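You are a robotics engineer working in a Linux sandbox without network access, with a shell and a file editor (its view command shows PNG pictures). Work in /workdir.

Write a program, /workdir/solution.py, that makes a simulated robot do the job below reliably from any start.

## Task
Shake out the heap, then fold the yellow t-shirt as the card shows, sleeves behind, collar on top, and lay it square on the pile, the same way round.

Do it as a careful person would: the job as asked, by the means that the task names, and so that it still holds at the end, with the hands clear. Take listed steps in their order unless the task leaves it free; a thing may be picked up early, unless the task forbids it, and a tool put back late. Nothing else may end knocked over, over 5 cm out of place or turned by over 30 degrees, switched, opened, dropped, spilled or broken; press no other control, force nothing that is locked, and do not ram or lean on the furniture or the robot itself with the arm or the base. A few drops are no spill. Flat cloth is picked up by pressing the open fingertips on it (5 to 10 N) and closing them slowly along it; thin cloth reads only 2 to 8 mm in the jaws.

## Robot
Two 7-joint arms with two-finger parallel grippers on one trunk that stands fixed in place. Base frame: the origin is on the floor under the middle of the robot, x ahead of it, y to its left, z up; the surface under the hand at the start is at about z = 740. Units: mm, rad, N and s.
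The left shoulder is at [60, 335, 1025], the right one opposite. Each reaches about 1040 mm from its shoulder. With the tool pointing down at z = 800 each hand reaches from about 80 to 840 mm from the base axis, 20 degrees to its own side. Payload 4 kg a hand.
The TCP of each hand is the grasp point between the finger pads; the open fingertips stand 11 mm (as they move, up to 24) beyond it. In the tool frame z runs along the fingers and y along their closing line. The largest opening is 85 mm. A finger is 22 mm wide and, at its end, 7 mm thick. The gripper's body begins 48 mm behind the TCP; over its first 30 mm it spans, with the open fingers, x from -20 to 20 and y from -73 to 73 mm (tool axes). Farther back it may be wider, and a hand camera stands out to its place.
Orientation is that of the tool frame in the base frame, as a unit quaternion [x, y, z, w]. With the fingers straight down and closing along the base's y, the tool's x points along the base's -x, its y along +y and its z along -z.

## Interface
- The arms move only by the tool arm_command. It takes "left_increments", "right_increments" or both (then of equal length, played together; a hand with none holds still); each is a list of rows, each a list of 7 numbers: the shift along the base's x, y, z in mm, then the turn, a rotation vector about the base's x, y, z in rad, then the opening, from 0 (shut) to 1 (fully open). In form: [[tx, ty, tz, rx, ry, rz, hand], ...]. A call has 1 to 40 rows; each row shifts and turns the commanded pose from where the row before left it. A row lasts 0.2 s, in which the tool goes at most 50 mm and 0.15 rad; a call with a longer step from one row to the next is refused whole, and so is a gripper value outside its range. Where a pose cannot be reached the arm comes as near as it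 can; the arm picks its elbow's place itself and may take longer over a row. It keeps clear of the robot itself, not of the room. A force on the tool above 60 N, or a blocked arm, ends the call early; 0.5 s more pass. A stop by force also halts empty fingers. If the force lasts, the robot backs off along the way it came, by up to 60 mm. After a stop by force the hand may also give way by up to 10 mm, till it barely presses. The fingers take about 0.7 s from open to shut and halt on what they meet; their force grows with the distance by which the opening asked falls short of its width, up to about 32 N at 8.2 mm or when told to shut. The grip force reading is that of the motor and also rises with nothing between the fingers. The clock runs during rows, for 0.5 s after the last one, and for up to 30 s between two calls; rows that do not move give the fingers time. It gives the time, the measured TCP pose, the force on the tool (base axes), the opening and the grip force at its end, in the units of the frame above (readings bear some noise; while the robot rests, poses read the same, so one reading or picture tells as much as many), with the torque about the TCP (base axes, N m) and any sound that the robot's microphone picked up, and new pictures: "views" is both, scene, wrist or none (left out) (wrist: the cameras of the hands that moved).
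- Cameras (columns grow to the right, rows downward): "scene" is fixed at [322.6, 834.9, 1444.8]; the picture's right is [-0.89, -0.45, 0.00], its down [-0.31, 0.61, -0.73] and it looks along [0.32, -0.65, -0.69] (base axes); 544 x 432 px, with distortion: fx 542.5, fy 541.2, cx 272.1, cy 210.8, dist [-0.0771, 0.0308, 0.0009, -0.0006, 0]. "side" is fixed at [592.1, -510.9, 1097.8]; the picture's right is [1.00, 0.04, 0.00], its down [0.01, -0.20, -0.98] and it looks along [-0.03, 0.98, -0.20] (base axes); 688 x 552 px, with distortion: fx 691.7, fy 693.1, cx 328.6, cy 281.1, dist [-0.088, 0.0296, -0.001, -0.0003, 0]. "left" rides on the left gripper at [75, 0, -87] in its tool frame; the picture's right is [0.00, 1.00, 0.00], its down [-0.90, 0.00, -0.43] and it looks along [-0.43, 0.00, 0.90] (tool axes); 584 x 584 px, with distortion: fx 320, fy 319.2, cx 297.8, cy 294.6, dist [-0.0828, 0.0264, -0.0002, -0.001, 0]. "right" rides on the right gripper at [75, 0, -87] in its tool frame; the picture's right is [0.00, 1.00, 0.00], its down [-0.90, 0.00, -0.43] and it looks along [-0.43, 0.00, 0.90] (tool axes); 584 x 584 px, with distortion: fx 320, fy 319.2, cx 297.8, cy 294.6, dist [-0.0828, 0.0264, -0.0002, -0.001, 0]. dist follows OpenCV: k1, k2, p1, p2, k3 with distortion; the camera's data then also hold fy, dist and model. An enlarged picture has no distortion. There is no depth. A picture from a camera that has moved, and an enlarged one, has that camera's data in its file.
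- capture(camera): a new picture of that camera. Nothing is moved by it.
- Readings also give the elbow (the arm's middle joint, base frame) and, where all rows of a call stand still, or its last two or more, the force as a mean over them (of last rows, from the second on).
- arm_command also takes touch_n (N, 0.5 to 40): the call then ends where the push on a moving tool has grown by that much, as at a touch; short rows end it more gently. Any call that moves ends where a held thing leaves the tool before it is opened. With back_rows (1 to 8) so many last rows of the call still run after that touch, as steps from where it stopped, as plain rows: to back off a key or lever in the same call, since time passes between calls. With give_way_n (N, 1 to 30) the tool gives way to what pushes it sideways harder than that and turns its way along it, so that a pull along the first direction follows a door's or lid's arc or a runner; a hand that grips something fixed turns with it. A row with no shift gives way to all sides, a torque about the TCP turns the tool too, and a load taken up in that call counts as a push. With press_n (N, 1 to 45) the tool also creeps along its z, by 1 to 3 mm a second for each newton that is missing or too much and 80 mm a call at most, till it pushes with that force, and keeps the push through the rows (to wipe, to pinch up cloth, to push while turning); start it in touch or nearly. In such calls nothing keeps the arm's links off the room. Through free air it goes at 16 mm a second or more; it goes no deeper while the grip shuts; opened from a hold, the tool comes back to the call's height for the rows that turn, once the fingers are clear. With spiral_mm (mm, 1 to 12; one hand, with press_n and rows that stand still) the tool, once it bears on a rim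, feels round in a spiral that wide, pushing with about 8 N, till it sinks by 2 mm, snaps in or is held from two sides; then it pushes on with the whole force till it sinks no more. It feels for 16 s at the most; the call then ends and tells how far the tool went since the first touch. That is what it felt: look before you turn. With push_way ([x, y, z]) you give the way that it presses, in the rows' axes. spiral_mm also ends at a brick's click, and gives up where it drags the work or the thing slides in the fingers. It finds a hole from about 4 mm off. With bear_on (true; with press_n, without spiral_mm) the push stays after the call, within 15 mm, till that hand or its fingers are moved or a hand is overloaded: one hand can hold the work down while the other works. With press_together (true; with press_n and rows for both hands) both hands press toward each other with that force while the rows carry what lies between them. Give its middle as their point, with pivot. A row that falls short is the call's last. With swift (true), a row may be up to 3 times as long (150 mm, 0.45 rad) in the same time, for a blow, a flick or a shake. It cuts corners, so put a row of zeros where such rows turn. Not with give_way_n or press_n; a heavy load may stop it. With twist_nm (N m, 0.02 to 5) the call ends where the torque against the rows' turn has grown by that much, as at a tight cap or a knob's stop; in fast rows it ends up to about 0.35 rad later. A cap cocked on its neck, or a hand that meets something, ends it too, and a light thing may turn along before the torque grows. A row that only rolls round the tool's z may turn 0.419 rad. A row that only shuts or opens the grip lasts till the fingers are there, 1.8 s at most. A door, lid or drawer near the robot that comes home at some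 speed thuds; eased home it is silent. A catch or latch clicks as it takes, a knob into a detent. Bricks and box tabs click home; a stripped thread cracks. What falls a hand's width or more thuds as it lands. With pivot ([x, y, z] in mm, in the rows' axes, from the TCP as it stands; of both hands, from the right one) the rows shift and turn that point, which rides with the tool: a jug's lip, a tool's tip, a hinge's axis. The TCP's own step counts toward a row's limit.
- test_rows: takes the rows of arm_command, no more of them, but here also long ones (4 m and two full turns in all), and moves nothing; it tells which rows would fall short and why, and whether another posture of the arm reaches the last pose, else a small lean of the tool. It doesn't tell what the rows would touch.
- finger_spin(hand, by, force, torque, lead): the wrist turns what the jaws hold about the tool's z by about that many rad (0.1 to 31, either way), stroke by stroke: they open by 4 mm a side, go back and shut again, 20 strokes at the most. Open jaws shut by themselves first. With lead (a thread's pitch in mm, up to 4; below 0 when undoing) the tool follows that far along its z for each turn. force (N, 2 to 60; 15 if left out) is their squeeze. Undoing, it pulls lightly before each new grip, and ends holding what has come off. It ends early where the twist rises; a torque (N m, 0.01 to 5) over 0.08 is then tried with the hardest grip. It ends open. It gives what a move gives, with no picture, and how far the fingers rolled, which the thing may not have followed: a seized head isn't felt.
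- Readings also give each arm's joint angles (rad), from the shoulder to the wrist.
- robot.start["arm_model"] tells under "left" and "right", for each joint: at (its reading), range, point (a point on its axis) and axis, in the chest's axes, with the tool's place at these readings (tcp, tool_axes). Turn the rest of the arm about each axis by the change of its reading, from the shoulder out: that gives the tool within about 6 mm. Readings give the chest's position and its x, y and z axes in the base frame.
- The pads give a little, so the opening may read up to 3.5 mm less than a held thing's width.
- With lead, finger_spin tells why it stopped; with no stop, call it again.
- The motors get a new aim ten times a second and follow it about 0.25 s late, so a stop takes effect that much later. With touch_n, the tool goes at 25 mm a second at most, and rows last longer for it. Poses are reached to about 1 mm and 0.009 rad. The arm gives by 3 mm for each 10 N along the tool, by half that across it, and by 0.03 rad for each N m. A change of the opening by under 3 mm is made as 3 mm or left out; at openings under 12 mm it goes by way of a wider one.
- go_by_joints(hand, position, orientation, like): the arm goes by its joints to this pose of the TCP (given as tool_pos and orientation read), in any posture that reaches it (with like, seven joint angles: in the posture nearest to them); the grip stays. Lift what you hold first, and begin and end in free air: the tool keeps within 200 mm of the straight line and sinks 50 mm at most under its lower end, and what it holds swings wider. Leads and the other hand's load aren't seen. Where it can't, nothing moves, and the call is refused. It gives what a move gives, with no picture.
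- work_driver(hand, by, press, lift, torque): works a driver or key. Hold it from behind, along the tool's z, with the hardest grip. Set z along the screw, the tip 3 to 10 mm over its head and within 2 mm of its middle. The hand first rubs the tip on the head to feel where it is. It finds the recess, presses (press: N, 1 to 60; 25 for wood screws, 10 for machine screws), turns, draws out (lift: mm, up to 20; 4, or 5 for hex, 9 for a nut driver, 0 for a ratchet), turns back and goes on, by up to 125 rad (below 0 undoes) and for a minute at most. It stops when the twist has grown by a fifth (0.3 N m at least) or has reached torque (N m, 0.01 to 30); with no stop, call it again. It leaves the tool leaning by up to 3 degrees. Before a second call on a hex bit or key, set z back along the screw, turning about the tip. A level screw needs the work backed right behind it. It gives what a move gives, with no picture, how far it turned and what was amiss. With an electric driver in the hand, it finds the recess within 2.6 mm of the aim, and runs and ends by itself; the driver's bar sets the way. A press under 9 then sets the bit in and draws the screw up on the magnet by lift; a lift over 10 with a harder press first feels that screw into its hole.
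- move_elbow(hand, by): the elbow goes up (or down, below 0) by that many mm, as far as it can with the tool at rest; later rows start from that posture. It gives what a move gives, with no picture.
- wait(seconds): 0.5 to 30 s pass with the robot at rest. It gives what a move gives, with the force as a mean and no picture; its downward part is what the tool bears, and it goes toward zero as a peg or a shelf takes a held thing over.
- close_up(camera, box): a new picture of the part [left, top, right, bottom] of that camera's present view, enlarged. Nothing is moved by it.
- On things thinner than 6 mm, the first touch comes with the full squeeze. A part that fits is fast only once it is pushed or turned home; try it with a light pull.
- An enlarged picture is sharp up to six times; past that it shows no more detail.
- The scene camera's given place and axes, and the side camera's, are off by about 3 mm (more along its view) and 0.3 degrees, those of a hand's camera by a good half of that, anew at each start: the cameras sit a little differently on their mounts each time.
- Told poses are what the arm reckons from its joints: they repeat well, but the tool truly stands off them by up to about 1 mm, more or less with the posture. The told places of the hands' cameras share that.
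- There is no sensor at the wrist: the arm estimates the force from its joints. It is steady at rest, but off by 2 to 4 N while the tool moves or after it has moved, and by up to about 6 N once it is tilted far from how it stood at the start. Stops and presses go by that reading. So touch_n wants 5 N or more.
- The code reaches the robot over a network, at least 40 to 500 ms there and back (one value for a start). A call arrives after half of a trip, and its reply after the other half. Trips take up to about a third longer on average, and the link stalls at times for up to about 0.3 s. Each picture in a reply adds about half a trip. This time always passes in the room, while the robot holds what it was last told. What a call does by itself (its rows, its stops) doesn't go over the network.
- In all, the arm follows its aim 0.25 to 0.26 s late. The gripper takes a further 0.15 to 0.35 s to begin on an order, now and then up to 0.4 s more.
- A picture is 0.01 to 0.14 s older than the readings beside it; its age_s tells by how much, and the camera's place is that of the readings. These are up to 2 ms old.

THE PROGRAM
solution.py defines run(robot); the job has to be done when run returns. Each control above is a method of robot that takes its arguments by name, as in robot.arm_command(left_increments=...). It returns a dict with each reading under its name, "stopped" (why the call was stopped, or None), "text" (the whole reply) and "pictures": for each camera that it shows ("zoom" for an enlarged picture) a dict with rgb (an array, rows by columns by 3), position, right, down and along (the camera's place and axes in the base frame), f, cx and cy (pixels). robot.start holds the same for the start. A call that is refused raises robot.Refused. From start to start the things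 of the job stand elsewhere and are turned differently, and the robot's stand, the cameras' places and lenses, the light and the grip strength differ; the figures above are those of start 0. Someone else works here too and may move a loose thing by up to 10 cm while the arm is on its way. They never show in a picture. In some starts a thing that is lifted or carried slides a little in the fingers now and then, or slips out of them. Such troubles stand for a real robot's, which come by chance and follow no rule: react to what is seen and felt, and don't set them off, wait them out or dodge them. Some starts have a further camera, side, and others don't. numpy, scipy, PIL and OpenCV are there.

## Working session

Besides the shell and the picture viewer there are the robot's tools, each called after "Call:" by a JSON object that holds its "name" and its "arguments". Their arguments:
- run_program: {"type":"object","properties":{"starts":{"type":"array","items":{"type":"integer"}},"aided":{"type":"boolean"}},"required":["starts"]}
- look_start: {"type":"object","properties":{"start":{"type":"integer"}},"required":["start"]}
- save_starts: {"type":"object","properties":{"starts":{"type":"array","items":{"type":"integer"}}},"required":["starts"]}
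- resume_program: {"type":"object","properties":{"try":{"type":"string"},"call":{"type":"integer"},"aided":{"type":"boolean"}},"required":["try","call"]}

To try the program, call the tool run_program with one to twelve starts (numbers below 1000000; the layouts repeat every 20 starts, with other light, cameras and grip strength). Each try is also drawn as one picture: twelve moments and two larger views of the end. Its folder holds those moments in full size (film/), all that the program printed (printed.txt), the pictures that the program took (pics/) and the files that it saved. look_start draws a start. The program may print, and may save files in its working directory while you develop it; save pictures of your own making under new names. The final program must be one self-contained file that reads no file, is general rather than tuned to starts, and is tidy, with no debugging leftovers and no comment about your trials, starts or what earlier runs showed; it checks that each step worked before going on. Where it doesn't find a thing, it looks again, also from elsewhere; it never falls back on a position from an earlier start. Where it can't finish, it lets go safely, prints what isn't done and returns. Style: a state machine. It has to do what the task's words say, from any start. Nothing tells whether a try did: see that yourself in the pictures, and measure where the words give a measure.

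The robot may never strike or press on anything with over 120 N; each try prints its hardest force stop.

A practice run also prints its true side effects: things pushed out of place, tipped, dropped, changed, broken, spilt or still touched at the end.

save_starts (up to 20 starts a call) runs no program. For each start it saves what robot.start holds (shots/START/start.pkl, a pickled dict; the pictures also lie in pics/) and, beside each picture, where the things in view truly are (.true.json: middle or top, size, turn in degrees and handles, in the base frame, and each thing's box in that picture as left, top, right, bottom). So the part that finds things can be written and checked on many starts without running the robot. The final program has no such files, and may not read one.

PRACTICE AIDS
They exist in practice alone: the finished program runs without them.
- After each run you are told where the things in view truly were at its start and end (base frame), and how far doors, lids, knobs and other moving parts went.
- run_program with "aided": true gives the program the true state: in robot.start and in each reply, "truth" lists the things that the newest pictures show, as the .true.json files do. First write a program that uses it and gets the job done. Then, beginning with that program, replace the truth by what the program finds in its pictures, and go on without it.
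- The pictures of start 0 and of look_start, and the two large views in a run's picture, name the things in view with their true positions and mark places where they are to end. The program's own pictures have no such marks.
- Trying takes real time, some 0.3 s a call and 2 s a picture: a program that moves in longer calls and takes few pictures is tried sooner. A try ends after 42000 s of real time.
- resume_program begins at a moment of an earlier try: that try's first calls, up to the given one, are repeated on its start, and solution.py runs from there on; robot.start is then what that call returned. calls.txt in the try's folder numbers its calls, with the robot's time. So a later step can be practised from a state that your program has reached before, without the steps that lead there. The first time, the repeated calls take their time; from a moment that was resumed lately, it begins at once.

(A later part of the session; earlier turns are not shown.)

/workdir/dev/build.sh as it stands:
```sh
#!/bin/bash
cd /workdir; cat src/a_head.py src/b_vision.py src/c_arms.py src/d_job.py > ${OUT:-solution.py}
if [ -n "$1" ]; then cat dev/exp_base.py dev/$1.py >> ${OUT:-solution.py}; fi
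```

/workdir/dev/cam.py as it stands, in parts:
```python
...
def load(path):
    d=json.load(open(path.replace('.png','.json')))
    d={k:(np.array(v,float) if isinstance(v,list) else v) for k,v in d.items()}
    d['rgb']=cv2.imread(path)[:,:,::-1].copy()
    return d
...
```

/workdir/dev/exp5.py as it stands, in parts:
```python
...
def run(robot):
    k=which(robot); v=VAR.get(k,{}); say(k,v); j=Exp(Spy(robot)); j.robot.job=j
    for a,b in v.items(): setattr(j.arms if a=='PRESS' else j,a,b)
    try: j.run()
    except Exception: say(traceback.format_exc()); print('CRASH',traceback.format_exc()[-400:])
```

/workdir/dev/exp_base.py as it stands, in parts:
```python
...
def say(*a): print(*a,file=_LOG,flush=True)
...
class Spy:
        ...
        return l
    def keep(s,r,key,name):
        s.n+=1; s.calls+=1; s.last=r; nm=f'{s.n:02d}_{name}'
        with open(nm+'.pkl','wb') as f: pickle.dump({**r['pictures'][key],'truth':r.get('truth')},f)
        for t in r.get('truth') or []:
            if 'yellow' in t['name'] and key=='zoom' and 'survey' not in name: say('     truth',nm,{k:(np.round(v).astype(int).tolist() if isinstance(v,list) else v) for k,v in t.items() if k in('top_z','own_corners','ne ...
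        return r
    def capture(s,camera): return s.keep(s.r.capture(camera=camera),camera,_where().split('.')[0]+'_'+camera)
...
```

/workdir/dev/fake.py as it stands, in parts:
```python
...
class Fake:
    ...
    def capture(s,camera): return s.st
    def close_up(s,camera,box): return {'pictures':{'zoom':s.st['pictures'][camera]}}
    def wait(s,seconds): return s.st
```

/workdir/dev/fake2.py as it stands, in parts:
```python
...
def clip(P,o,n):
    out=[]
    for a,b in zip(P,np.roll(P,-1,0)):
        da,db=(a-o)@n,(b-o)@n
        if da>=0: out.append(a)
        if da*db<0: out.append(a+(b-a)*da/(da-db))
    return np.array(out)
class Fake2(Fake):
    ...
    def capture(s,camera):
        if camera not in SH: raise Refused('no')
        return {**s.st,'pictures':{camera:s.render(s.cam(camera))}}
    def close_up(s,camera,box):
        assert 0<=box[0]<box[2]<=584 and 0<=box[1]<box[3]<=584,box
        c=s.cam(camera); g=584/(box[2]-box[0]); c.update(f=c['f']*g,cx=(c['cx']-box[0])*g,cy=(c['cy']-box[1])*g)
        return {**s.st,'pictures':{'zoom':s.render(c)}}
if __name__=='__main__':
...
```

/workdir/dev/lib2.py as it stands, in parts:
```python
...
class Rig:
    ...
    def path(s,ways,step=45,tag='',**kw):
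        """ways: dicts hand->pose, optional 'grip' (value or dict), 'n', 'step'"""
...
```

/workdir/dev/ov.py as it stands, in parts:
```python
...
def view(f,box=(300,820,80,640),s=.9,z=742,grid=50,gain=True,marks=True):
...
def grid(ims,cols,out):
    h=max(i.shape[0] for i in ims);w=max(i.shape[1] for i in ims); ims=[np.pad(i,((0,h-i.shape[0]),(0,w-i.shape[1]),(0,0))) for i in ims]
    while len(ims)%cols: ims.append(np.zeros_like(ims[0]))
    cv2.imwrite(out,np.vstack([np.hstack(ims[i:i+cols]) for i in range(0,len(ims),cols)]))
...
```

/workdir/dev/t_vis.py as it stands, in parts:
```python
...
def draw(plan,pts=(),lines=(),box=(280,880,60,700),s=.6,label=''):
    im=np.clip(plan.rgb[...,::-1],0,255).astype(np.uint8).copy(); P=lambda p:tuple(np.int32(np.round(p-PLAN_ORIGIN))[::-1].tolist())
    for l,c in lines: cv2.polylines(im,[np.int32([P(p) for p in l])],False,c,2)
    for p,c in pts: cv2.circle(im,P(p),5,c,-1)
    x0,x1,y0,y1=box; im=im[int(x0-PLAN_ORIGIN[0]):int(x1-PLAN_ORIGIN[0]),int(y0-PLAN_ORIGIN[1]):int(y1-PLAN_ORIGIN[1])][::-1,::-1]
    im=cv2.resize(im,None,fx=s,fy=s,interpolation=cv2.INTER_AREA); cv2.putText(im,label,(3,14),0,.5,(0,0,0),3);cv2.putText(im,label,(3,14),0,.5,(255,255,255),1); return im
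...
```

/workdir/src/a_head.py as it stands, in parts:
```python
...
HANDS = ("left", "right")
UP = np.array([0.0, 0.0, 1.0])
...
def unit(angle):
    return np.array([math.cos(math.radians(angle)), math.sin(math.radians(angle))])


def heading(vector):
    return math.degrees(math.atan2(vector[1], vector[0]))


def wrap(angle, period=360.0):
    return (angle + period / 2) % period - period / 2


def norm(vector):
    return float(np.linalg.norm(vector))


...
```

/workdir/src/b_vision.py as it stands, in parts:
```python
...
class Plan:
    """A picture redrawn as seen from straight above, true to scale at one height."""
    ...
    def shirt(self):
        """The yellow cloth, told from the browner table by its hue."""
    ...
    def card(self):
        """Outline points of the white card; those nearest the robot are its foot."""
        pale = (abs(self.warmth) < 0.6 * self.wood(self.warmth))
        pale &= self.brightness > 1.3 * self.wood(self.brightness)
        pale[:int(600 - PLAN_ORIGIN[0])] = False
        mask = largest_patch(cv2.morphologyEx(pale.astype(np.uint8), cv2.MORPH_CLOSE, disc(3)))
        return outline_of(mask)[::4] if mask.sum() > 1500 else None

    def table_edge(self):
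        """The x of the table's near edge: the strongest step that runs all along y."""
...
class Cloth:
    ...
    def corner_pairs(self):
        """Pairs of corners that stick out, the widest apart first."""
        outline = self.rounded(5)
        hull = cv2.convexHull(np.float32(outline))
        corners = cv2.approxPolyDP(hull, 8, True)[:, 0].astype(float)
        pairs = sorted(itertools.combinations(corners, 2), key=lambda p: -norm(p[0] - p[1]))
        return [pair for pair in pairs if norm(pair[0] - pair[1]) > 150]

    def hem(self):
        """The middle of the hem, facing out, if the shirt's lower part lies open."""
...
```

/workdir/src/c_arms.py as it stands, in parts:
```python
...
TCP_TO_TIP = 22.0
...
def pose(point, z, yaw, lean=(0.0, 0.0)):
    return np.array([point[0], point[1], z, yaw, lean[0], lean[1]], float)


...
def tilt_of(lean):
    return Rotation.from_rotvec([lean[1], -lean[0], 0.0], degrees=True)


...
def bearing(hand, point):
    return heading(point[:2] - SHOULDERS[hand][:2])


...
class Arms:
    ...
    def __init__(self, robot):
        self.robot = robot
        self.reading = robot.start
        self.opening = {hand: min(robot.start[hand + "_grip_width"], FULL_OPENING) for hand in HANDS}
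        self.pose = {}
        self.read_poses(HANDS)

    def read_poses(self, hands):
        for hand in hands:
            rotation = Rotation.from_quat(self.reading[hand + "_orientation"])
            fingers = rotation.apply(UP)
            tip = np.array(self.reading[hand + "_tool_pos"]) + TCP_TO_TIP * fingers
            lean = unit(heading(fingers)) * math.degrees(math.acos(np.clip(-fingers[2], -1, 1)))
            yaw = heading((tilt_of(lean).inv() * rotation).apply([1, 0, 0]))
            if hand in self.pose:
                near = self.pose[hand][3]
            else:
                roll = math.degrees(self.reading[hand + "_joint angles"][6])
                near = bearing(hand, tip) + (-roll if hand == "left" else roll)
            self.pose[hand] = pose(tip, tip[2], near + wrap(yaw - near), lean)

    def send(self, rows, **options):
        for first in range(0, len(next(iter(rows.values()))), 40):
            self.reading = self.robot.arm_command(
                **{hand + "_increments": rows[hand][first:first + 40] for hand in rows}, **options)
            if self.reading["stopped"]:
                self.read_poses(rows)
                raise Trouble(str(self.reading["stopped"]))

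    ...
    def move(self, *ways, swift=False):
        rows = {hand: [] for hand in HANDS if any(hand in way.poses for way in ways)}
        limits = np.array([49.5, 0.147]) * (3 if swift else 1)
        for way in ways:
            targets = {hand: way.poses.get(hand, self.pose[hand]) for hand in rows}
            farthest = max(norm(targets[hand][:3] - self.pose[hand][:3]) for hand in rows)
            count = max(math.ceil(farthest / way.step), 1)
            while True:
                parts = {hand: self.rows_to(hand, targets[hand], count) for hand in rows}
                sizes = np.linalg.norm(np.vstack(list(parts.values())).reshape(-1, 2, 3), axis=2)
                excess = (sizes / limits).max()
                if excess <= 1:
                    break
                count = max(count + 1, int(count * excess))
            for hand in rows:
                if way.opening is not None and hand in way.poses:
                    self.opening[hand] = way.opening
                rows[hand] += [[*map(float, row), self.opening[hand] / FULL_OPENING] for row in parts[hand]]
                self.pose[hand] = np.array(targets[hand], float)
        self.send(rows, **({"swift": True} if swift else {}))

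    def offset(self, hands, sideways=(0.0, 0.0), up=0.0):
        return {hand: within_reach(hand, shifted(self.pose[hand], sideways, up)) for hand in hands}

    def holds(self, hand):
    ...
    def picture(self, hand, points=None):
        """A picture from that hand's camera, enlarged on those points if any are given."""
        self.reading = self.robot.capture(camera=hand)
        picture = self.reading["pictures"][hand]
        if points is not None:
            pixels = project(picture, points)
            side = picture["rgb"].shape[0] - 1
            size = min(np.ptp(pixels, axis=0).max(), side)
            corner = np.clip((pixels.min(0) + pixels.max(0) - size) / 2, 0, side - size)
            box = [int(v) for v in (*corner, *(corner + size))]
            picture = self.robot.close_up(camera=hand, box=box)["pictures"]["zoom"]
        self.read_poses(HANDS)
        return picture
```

```bash
cd /workdir && python3 - <<'EOF'
def sub(p,a,b):
    s=open(p).read(); assert a in s,(p,a); open(p,'w').write(s.replace(a,b))
A='src/c_arms.py'
sub(A,'''        self.reading = self.robot.capture(camera=hand)
        picture = self.reading["pictures"][hand]
''','''        picture = self.robot.capture(camera=hand)["pictures"][hand]
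''')
sub(A,'''        self.read_poses(HANDS)
        return picture''','''        return picture''')
sub(A,'''        self.send(rows, **({"swift": True} if swift else {}))
''','''        self.send(rows, **({"swift": True} if swift else {}))
        if any(norm(self.measured(hand)[:3] - self.pose[hand][:3]) > 14 for hand in rows):
            self.reading = self.robot.wait(seconds=0.6)
            self.read_poses(rows)
''')
sub(A,'''    def read_poses(self, hands):
        for hand in hands:
            rotation = Rotation.from_quat(self.reading[hand + "_orientation"])
            fingers = rotation.apply(UP)
            tip = np.array(self.reading[hand + "_tool_pos"]) + TCP_TO_TIP * fingers
            lean = unit(heading(fingers)) * math.degrees(math.acos(np.clip(-fingers[2], -1, 1)))
            yaw = heading((tilt_of(lean).inv() * rotation).apply([1, 0, 0]))
            if hand in self.pose:
                near = self.pose[hand][3]
            else:
                roll = math.degrees(self.reading[hand + "_joint angles"][6])
                near = bearing(hand, tip) + (-roll if hand == "left" else roll)
            self.pose[hand] = pose(tip, tip[2], near + wrap(yaw - near), lean)
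''','''    def measured(self, hand):
        rotation = Rotation.from_quat(self.reading[hand + "_orientation"])
        fingers = rotation.apply(UP)
        tip = np.array(self.reading[hand + "_tool_pos"]) + TCP_TO_TIP * fingers
        lean = unit(heading(fingers)) * math.degrees(math.acos(np.clip(-fingers[2], -1, 1)))
        yaw = heading((tilt_of(lean).inv() * rotation).apply([1, 0, 0]))
        if hand in self.pose:
            near = self.pose[hand][3]
        else:
            roll = math.degrees(self.reading[hand + "_joint angles"][6])
            near = bearing(hand, tip) + (-roll if hand == "left" else roll)
        return pose(tip, tip[2], near + wrap(yaw - near), lean)

    def read_poses(self, hands):
        self.pose.update({hand: self.measured(hand) for hand in hands})
''')
sub('dev/fake2.py',"return {**s.st,'pictures':{camera:","return {'pictures':{camera:")
sub('dev/fake2.py',"return {**s.st,'pictures':{'zoom'","return {'pictures':{'zoom'")
sub('dev/exp_base.py',"s.n+=1; s.calls+=1; s.last=r;","s.n+=1; s.calls+=1;")
sub('dev/exp_base.py',"    def keep(s,r,key,name):","    def wait(s,seconds): s.calls+=1; say('     wait'); return s.r.wait(seconds=seconds)\n    def keep(s,r,key,name):")
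sub('dev/exp5.py',"print('CRASH',traceback.format_exc()[-400:])","print('CRASH',traceback.format_exc()[-60:])")
EOF
dev/build.sh exp5; python3 dev/fake2.py 2 5 2>&1 | sed 's/np.float64//g' | cut -c1-170 | grep -v "turn_over\|inspect"; ls runs/005_start2; cat runs/005_start2/log.txt | head -5; rm -rf runs/005_*/film
```

```text
== 2
The shirt lies on the pile, 183 by 222 mm, 0 mm along and 0 mm across from its middle, turned by -0 degrees; neckline 1.00.
   time 119 calls 52 pile (array([613.,  -4.]), 10.0)
   [spread.pinch] #30  > WARN {'gap': (15, 'upper', 'fore', 10, 15)}
== 5
The shirt lies on the pile, 183 by 221 mm, -9 mm along and 0 mm across from its middle, turned by 0 degrees; neckline 0.88.
   time 121 calls 51 pile (array([559.,  -3.]), 3.0)
01_survey_left.pkl
calls.txt
film
film.png
log.txt
pics
printed.txt
solution.py
2 {'SIDE_SKEW': 0, 'SIDE_OVER': 0}
[survey] #1 t=5 real=21 l:[492, 402, 1200] F[0, 0, 0] w85.2 g0 r:[409, -120, 1061] F[0, -2, -2] w85.2 g0
Traceback (most recent call last):
  File "solution.py", line 1025, in run
    try: j.run()
```

```bash
cd /workdir && cat > /tmp/t.py <<'EOF'
import sys; sys.path.insert(0,'/workdir/dev'); sys.argv=['x']
exec(open('/workdir/dev/t_vis.py').read().split("if __name__")[0])
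ims=[]
for k in (2,12,8,14,4,7,16,5,9,6,1,19):
    p=pickle.load(open(f'runs/005_start{k}/01_survey_left.pkl','rb')); w=Plan(p,740); c=w.card(); s=w.shirt()
    print(k,w.table_edge(),None if c is None else c[:,0].min(), s.hem())
    ims.append(draw(w,[(q,(0,0,255)) for q in s.corner_pairs()[0]],[(c,(0,0,255)),(s.outline,(255,0,0))],box=(280,990,-150,750),s=.3,label=str(k)))
ov.grid(ims,6,'out/a.png')
EOF
python3 /tmp/t.py
```

```text
2 349.0 None NoneTraceback (most recent call last):
  File "/tmp/t.py", line 7, in <module>
    ims.append(draw(w,[(q,(0,0,255)) for q in s.corner_pairs()[0]],[(c,(0,0,255)),(s.outline,(255,0,0))],box=(280,990,-150,750),s=.3,label=str(k)))
               ~~~~^^^^^^^^^^^^^^^^^^^^^^^^^^^^^^^^^^^^^^^^^^^^^^^^^^^^^^^^^^^^^^^^^^^^^^^^^^^^^^^^^^^^^^^^^^^^^^^^^^^^^^^^^^^^^^^^^^^^^^^^^^^^^^^
  File "<string>", line 7, in draw
TypeError: 'NoneType' object is not iterable
```

View /workdir/out/a.png

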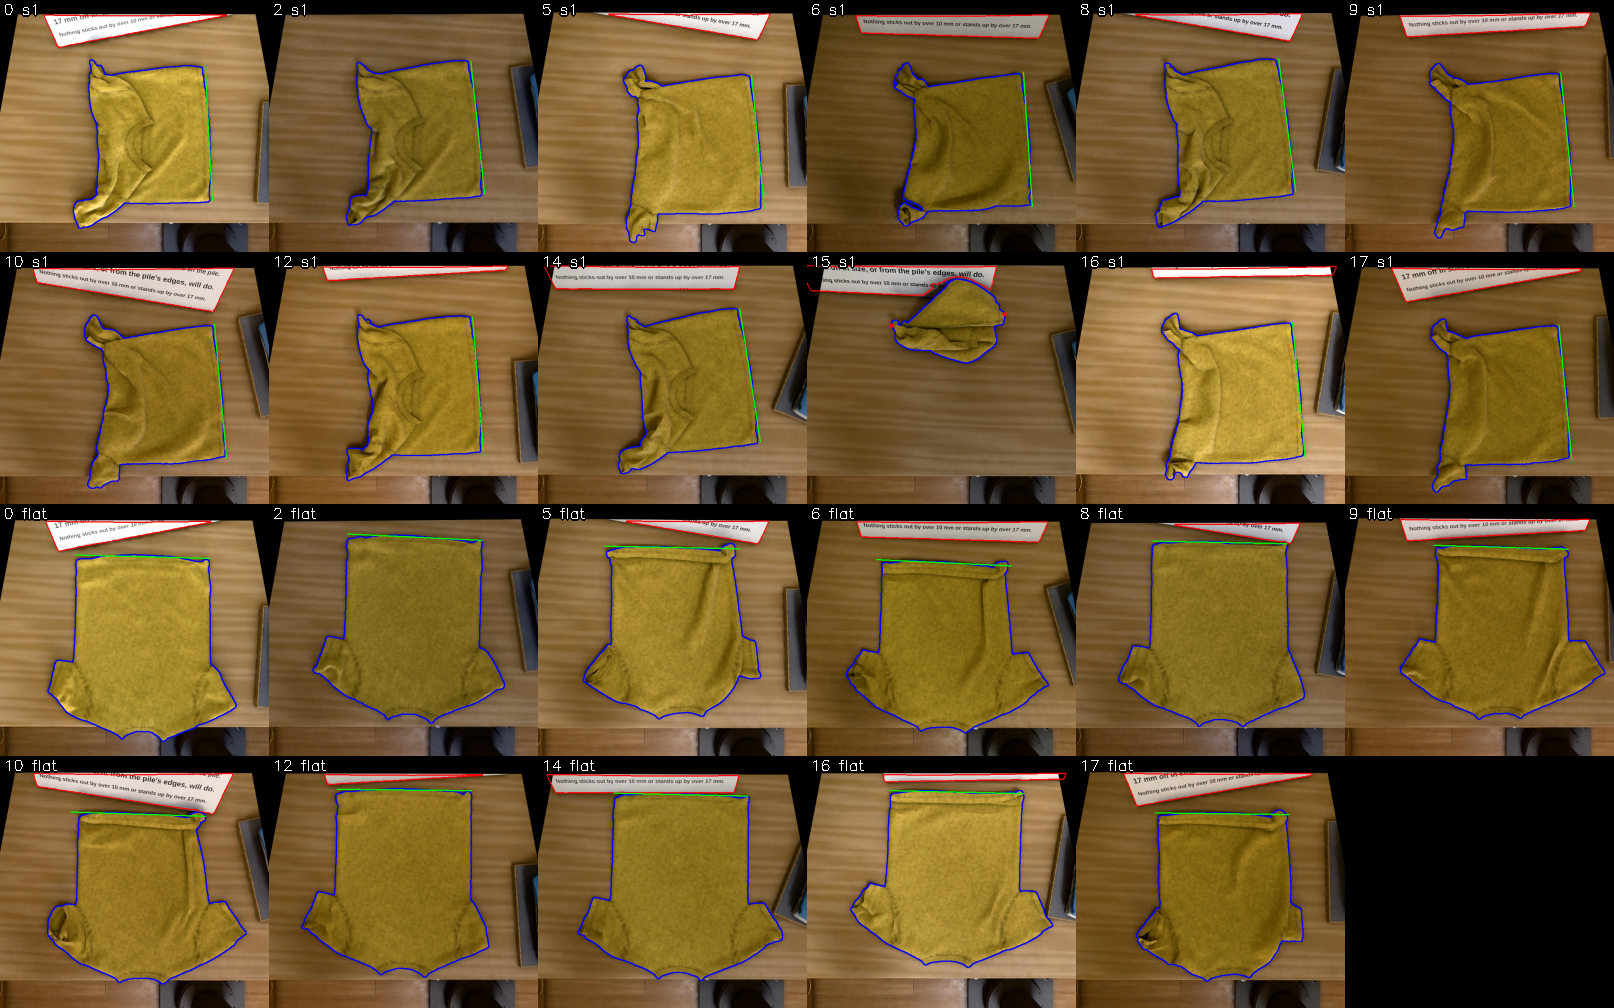

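Call:
{"name": "run_program", "arguments": {"starts": [2,12,8,14,4,7,16,5,9,6,1,19], "aided": true}}

```text
start 2: the program ran to its end; ended at 149 s after 76 calls; force stops 0; side effects: none; picture: runs/006_start2/film.png
truly, at the start (base frame, mm): small yellow t-shirt middle [569.0, 439.0, 772.0], its own corners (two of the hem, then the upper outer ends) [[490.0, 434.0, 741.0], [562.0, 443.0, 741.0], [618.0, 341.0, 741.0], [514.0, 516.0, 741.0]], the middle of its top edge [653.0, 417.0, 745.0], 20% lying open; small folded blue t-shirt middle [613.0, -4.0, 785.0], turned -80.0 degrees; small folded cream t-shirt middle [615.0, -6.0, 764.0], turned -83.0 degrees; shirt pile board middle [613.0, -9.0, 747.0], turned -82.0 degrees
truly, at the end (base frame, mm): small yellow t-shirt middle [597.0, 390.0, 748.0], its own corners (two of the hem, then the upper outer ends) [[813.0, 443.0, 744.0], [692.0, 170.0, 741.0], [526.0, 475.0, 751.0], [541.0, 489.0, 754.0]], the middle of its top edge [418.0, 457.0, 745.0], 57% lying open; small folded blue t-shirt middle [613.0, -4.0, 785.0], turned -80.0 degrees; small folded cream t-shirt middle [615.0, -6.0, 764.0], turned -83.0 degrees; shirt pile board middle [613.0, -9.0, 747.0], turned -82.0 degrees
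Trouble in 'fold the sides and sleeves in': the left side didn't fold in.
Trouble in 'shake out the heap': the right hand can't reach [816. 402.].
Not done: shake out the heap, and what follows it: it was tried too often.

start 12: the program ran to its end; ended at 179 s after 81 calls; force stops 0; side effects: none; picture: runs/006_start12/film.png
truly, at the start (base frame, mm): small yellow t-shirt middle [569.0, 439.0, 772.0], its own corners (two of the hem, then the upper outer ends) [[490.0, 434.0, 741.0], [562.0, 443.0, 741.0], [618.0, 341.0, 741.0], [514.0, 516.0, 741.0]], the middle of its top edge [653.0, 417.0, 745.0], 20% lying open; small folded blue t-shirt middle [507.0, -3.0, 785.0], turned -85.0 degrees; small folded cream t-shirt middle [509.0, -8.0, 764.0], turned -88.0 degrees; shirt pile board middle [506.0, -8.0, 747.0], turned -86.0 degrees
truly, at the end (base frame, mm): small yellow t-shirt middle [531.0, 407.0, 755.0], its own corners (two of the hem, then the upper outer ends) [[690.0, 516.0, 744.0], [616.0, 228.0, 745.0], [460.0, 464.0, 741.0], [537.0, 344.0, 746.0]], the middle of its top edge [384.0, 484.0, 742.0], 39% lying open; small folded blue t-shirt middle [507.0, -3.0, 785.0], turned -85.0 degrees; small folded cream t-shirt middle [509.0, -8.0, 764.0], turned -88.0 degrees; shirt pile board middle [506.0, -8.0, 747.0], turned -86.0 degrees
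Trouble in 'fold the sides and sleeves in': the left side didn't fold in.
Not done: shake out the heap, and what follows it: it was tried too often.

start 8: the program ran to its end; ended at 117 s after 59 calls; force stops 0; side effects: none; picture: runs/006_start8/film.png
truly, at the start (base frame, mm): small yellow t-shirt middle [569.0, 439.0, 772.0], its own corners (two of the hem, then the upper outer ends) [[490.0, 434.0, 741.0], [562.0, 443.0, 741.0], [618.0, 341.0, 741.0], [514.0, 516.0, 741.0]], the middle of its top edge [653.0, 417.0, 745.0], 20% lying open; small folded blue t-shirt middle [575.0, -2.0, 785.0], turned -99.0 degrees; small folded cream t-shirt middle [572.0, -15.0, 764.0], turned -102.0 degrees; shirt pile board middle [573.0, -7.0, 747.0], turned -100.0 degrees
truly, at the end (base frame, mm): small yellow t-shirt middle [637.0, 410.0, 748.0], its own corners (two of the hem, then the upper outer ends) [[667.0, 459.0, 743.0], [662.0, 211.0, 742.0], [563.0, 508.0, 751.0], [599.0, 524.0, 742.0]], the middle of its top edge [480.0, 478.0, 742.0], 53% lying open; small folded blue t-shirt middle [575.0, -2.0, 785.0], turned -99.0 degrees; small folded cream t-shirt middle [572.0, -15.0, 764.0], turned -102.0 degrees; shirt pile board middle [573.0, -7.0, 747.0], turned -100.0 degrees
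Trouble in 'lay the shirt flat, face down': a corner of the hem wasn't caught.
Trouble in 'fold the sides and sleeves in': the right side didn't fold in.
Not done: fold the sides and sleeves in, and what follows it: it was tried too often.

start 14: the program ran to its end; ended at 156 s after 71 calls; force stops 0; side effects: none; picture: runs/006_start14/film.png
truly, at the start (base frame, mm): small yellow t-shirt middle [569.0, 439.0, 772.0], its own corners (two of the hem, then the upper outer ends) [[490.0, 435.0, 741.0], [562.0, 444.0, 741.0], [618.0, 341.0, 741.0], [514.0, 516.0, 741.0]], the middle of its top edge [653.0, 417.0, 745.0], 20% lying open; small folded blue t-shirt middle [575.0, -8.0, 785.0], turned -110.0 degrees; small folded cream t-shirt middle [569.0, -12.0, 764.0], turned -113.0 degrees; shirt pile board middle [572.0, -12.0, 747.0], turned -112.0 degrees
truly, at the end (base frame, mm): small yellow t-shirt middle [522.0, 422.0, 754.0], its own corners (two of the hem, then the upper outer ends) [[700.0, 528.0, 742.0], [658.0, 285.0, 742.0], [434.0, 429.0, 741.0], [468.0, 271.0, 741.0]], the middle of its top edge [374.0, 512.0, 742.0], 43% lying open; small folded blue t-shirt middle [575.0, -8.0, 785.0], turned -110.0 degrees; small folded cream t-shirt middle [569.0, -12.0, 764.0], turned -113.0 degrees; shirt pile board middle [572.0, -12.0, 747.0], turned -112.0 degrees
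Trouble in 'fold the sides and sleeves in': the left side didn't fold in.
Not done: shake out the heap, and what follows it: it was tried too often.

start 4: the program ran to its end; ended at 124 s after 63 calls; force stops 0; side effects: none; picture: runs/006_start4/film.png
truly, at the start (base frame, mm): small yellow t-shirt middle [569.0, 439.0, 772.0], its own corners (two of the hem, then the upper outer ends) [[490.0, 435.0, 741.0], [562.0, 444.0, 741.0], [618.0, 341.0, 741.0], [514.0, 516.0, 741.0]], the middle of its top edge [653.0, 417.0, 745.0], 20% lying open; small folded blue t-shirt middle [536.0, -6.0, 785.0], turned -97.0 degrees; small folded cream t-shirt middle [533.0, -21.0, 764.0], turned -100.0 degrees; shirt pile board middle [534.0, -11.0, 747.0], turned -99.0 degrees
truly, at the end (base frame, mm): small yellow t-shirt middle [569.0, 418.0, 749.0], its own corners (two of the hem, then the upper outer ends) [[556.0, 517.0, 742.0], [605.0, 206.0, 751.0], [447.0, 432.0, 766.0], [537.0, 511.0, 754.0]], the middle of its top edge [424.0, 454.0, 750.0], 49% lying open; small folded blue t-shirt middle [536.0, -6.0, 785.0], turned -97.0 degrees; small folded cream t-shirt middle [533.0, -21.0, 764.0], turned -100.0 degrees; shirt pile board middle [534.0, -11.0, 747.0], turned -99.0 degrees
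Trouble in 'fold the sides and sleeves in': the right side didn't fold in.
Not done: fold the sides and sleeves in, and what follows it: it was tried too often.

start 7: the program ran to its end; ended at 78 s after 44 calls; force stops 0; side effects: none; picture: runs/006_start7/film.png
truly, at the start (base frame, mm): small yellow t-shirt middle [569.0, 439.0, 772.0], its own corners (two of the hem, then the upper outer ends) [[490.0, 434.0, 741.0], [562.0, 443.0, 741.0], [618.0, 341.0, 741.0], [514.0, 516.0, 741.0]], the middle of its top edge [653.0, 417.0, 745.0], 20% lying open; small folded blue t-shirt middle [606.0, -1.0, 785.0], turned -66.0 degrees; small folded cream t-shirt middle [608.0, -10.0, 764.0], turned -68.0 degrees; shirt pile board middle [607.0, -6.0, 747.0], turned -67.0 degrees
truly, at the end (base frame, mm): small yellow t-shirt middle [613.0, 530.0, 747.0], its own corners (two of the hem, then the upper outer ends) [[652.0, 582.0, 752.0], [704.0, 292.0, 742.0], [383.0, 432.0, 751.0], [701.0, 722.0, 742.0]], the middle of its top edge [489.0, 656.0, 753.0], 71% lying open; small folded blue t-shirt middle [606.0, -1.0, 785.0], turned -66.0 degrees; small folded cream t-shirt middle [608.0, -10.0, 764.0], turned -68.0 degrees; shirt pile board middle [607.0, -6.0, 747.0], turned -67.0 degrees
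truly, parts that move: teal gift mailer left front ear turns from 90 (shut) to 0 (open) degrees: -0 at the start, -0 to -0 on the way, -0 at the end; teal gift mailer front wall turns from 90 (shut) to 0 (open) degrees: 0 at the start, 0 to 0 on the way, 0 at the end; teal gift mailer right front ear turns from 90 (shut) to 0 (open) degrees: -0 at the start, -0 to -0 on the way, -0 at the end
Trouble in 'lay the shirt flat, face down': the right hand can't reach [692. 711.].
Not done: lay the shirt flat, face down, and what follows it: it was tried too often.

start 16: the program ran to its end; ended at 75 s after 44 calls; force stops 0; side effects: none; picture: runs/006_start16/film.png
truly, at the start (base frame, mm): small yellow t-shirt middle [563.0, 421.0, 772.0], its own corners (two of the hem, then the upper outer ends) [[642.0, 425.0, 741.0], [570.0, 416.0, 741.0], [514.0, 519.0, 741.0], [618.0, 344.0, 741.0]], the middle of its top edge [479.0, 443.0, 745.0], 20% lying open; small folded blue t-shirt middle [594.0, -1.0, 785.0], turned -98.0 degrees; small folded cream t-shirt middle [592.0, -15.0, 764.0], turned -101.0 degrees; shirt pile board middle [593.0, -6.0, 747.0], turned -99.0 degrees
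truly, at the end (base frame, mm): small yellow t-shirt middle [537.0, 378.0, 752.0], its own corners (two of the hem, then the upper outer ends) [[406.0, 225.0, 750.0], [697.0, 212.0, 742.0], [715.0, 501.0, 755.0], [368.0, 496.0, 760.0]], the middle of its top edge [541.0, 366.0, 751.0], 56% lying open; small folded blue t-shirt middle [594.0, -1.0, 785.0], turned -98.0 degrees; small folded cream t-shirt middle [592.0, -15.0, 764.0], turned -101.0 degrees; shirt pile board middle [593.0, -6.0, 747.0], turned -99.0 degrees
Trouble in 'lay the shirt flat, face down': a hand didn't get to the cloth.
Trouble in 'lay the shirt flat, face down': a hand didn't get to the cloth.
Not done: lay the shirt flat, face down, and what follows it: it was tried too often.

start 5: the program ran to its end; ended at 117 s after 65 calls; force stops 0; side effects: none; picture: runs/006_start5/film.png
truly, at the start (base frame, mm): small yellow t-shirt middle [563.0, 421.0, 772.0], its own corners (two of the hem, then the upper outer ends) [[642.0, 425.0, 741.0], [570.0, 416.0, 741.0], [514.0, 519.0, 741.0], [618.0, 344.0, 741.0]], the middle of its top edge [479.0, 443.0, 745.0], 20% lying open; small folded blue t-shirt middle [559.0, -3.0, 785.0], turned -87.0 degrees; small folded cream t-shirt middle [559.0, -10.0, 764.0], turned -90.0 degrees; shirt pile board middle [558.0, -8.0, 747.0], turned -89.0 degrees
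truly, at the end (base frame, mm): small yellow t-shirt middle [584.0, 325.0, 744.0], its own corners (two of the hem, then the upper outer ends) [[806.0, 467.0, 754.0], [735.0, 172.0, 750.0], [461.0, 121.0, 744.0], [460.0, 503.0, 755.0]], the middle of its top edge [385.0, 332.0, 742.0], 91% lying open; small folded blue t-shirt middle [562.0, -19.0, 785.0], turned -84.0 degrees; small folded cream t-shirt middle [562.0, -23.0, 764.0], turned -88.0 degrees; shirt pile board middle [559.0, -22.0, 747.0], turned -87.0 degrees
Trouble in 'fold the sides and sleeves in': the left hand holds no cloth.
Not done: fold the sides and sleeves in, and what follows it: it was tried too often.

start 9: the program ran to its end; ended at 181 s after 80 calls; force stops 0; side effects: none; picture: runs/006_start9/film.png
truly, at the start (base frame, mm): small yellow t-shirt middle [563.0, 421.0, 772.0], its own corners (two of the hem, then the upper outer ends) [[642.0, 425.0, 741.0], [570.0, 416.0, 741.0], [514.0, 519.0, 741.0], [618.0, 344.0, 741.0]], the middle of its top edge [479.0, 443.0, 745.0], 20% lying open; small folded blue t-shirt middle [626.0, -36.0, 785.0], turned -87.0 degrees; small folded cream t-shirt middle [627.0, -44.0, 764.0], turned -90.0 degrees; shirt pile board middle [625.0, -41.0, 747.0], turned -88.0 degrees
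truly, at the end (base frame, mm): small yellow t-shirt middle [521.0, 408.0, 757.0], its own corners (two of the hem, then the upper outer ends) [[684.0, 520.0, 750.0], [654.0, 280.0, 742.0], [437.0, 452.0, 747.0], [464.0, 365.0, 741.0]], the middle of its top edge [380.0, 489.0, 741.0], 34% lying open; small folded blue t-shirt middle [626.0, -36.0, 785.0], turned -87.0 degrees; small folded cream t-shirt middle [627.0, -44.0, 764.0], turned -90.0 degrees; shirt pile board middle [625.0, -41.0, 747.0], turned -88.0 degrees
Trouble in 'fold the sides and sleeves in': the left side didn't fold in.
Trouble in 'lay the shirt flat, face down': a corner of the hem wasn't caught.
Not done: lay the shirt flat, face down, and what follows it: it was tried too often.

start 6: the program ran to its end; ended at 142 s after 70 calls; force stops 0; side effects: none; picture: runs/006_start6/film.png
truly, at the start (base frame, mm): small yellow t-shirt middle [563.0, 421.0, 772.0], its own corners (two of the hem, then the upper outer ends) [[642.0, 425.0, 741.0], [570.0, 416.0, 741.0], [514.0, 519.0, 741.0], [618.0, 344.0, 741.0]], the middle of its top edge [479.0, 443.0, 745.0], 20% lying open; small folded blue t-shirt middle [596.0, -9.0, 785.0], turned -73.0 degrees; small folded cream t-shirt middle [598.0, -12.0, 764.0], turned -76.0 degrees; shirt pile board middle [596.0, -14.0, 747.0], turned -74.0 degrees
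truly, at the end (base frame, mm): small yellow t-shirt middle [607.0, 372.0, 750.0], its own corners (two of the hem, then the upper outer ends) [[644.0, 413.0, 742.0], [698.0, 206.0, 758.0], [489.0, 385.0, 751.0], [544.0, 439.0, 744.0]], the middle of its top edge [439.0, 435.0, 742.0], 49% lying open; small folded blue t-shirt middle [596.0, -9.0, 785.0], turned -73.0 degrees; small folded cream t-shirt middle [598.0, -12.0, 764.0], turned -76.0 degrees; shirt pile board middle [596.0, -14.0, 747.0], turned -74.0 degrees
Trouble in 'fold the sides and sleeves in': the left side didn't fold in.
Not done: lay the shirt flat, face down, and what follows it: it was tried too often.

start 1: the program ran to its end; ended at 138 s after 67 calls; force stops 0; side effects: none; picture: runs/006_start1/film.png
truly, at the start (base frame, mm): small yellow t-shirt middle [563.0, 421.0, 772.0], its own corners (two of the hem, then the upper outer ends) [[642.0, 425.0, 741.0], [570.0, 416.0, 741.0], [514.0, 519.0, 741.0], [618.0, 344.0, 741.0]], the middle of its top edge [479.0, 443.0, 745.0], 20% lying open; small folded blue t-shirt middle [505.0, -7.0, 785.0], turned -79.0 degrees; small folded cream t-shirt middle [507.0, -9.0, 764.0], turned -82.0 degrees; shirt pile board middle [505.0, -12.0, 747.0], turned -80.0 degrees
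truly, at the end (base frame, mm): small yellow t-shirt middle [517.0, 494.0, 749.0], its own corners (two of the hem, then the upper outer ends) [[730.0, 577.0, 745.0], [696.0, 335.0, 756.0], [436.0, 550.0, 747.0], [387.0, 533.0, 746.0]], the middle of its top edge [332.0, 534.0, 738.0], 57% lying open; small folded blue t-shirt middle [505.0, -7.0, 785.0], turned -79.0 degrees; small folded cream t-shirt middle [507.0, -9.0, 764.0], turned -82.0 degrees; shirt pile board middle [505.0, -12.0, 747.0], turned -80.0 degrees
Trouble in 'fold the sides and sleeves in': the left side didn't fold in.
Trouble in 'shake out the heap': stopped in row 6 (right hand): the held thing left the tool; the commanded pose is now the measured one.
Not done: shake out the heap, and what follows it: it was tried too often.

start 19: the program ran to its end; ended at 128 s after 49 calls; force stops 0; side effects: none; picture: runs/006_start19/film.png
truly, at the start (base frame, mm): small yellow t-shirt middle [563.0, 421.0, 772.0], its own corners (two of the hem, then the upper outer ends) [[642.0, 425.0, 741.0], [570.0, 416.0, 741.0], [514.0, 519.0, 741.0], [618.0, 344.0, 741.0]], the middle of its top edge [479.0, 443.0, 745.0], 20% lying open; small folded blue t-shirt middle [552.0, -5.0, 785.0], turned -97.0 degrees; small folded cream t-shirt middle [550.0, -20.0, 764.0], turned -99.0 degrees; shirt pile board middle [550.0, -10.0, 747.0], turned -98.0 degrees
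truly, at the end (base frame, mm): small yellow t-shirt middle [518.0, 358.0, 747.0], its own corners (two of the hem, then the upper outer ends) [[739.0, 472.0, 752.0], [515.0, 409.0, 742.0], [373.0, 398.0, 743.0], [665.0, 303.0, 756.0]], the middle of its top edge [406.0, 251.0, 754.0], 67% lying open; small folded blue t-shirt middle [552.0, -5.0, 785.0], turned -97.0 degrees; small folded cream t-shirt middle [550.0, -20.0, 764.0], turned -99.0 degrees; shirt pile board middle [550.0, -10.0, 747.0], turned -98.0 degrees
Not done: lay the shirt flat, face down, and what follows it: it was tried too often.
```

```bash
cd /workdir && cat > dev/v.py <<'EOF'
# python3 dev/v.py RUN k1,k2 pattern out cols [box] [scale] [z] [max per start / index list]
import sys,glob,os; sys.path.insert(0,'/workdir/dev'); import ov
a=sys.argv; run,ks,pat,out,cols=a[1:6]; box=tuple(map(int,a[6].split(','))) if len(a)>6 else (300,860,80,700); s=float(a[7]) if len(a)>7 else .5; z=float(a[8]) if len(a)>8 else 742
idx=[int(i) for i in a[9].split(',')] if len(a)>9 else None
import numpy as np
ims=[]
for k in ks.split(','):
    fs=sorted(sum([glob.glob(f'/workdir/runs/{run}_start{k}/*{p}*.pkl') for p in pat.split(',')],[]))
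    if idx is not None: fs=[fs[i] if -len(fs)<=i<len(fs) else None for i in idx]
    for f in fs: ims.append(ov.view(f,box,s,z) if f else np.zeros((10,10,3),np.uint8))
ov.grid(ims,int(cols),out)
EOF
python3 dev/v.py 006 2,12,14,4 leftzoom out/a.png 5 300,860,80,700 .55 742 1,2,3,4,5; python3 dev/v.py 006 9,6,1,5 leftzoom out/b.png 5 300,860,80,700 .55 742 1,2,3,4,5
```

```text
(no output)
```

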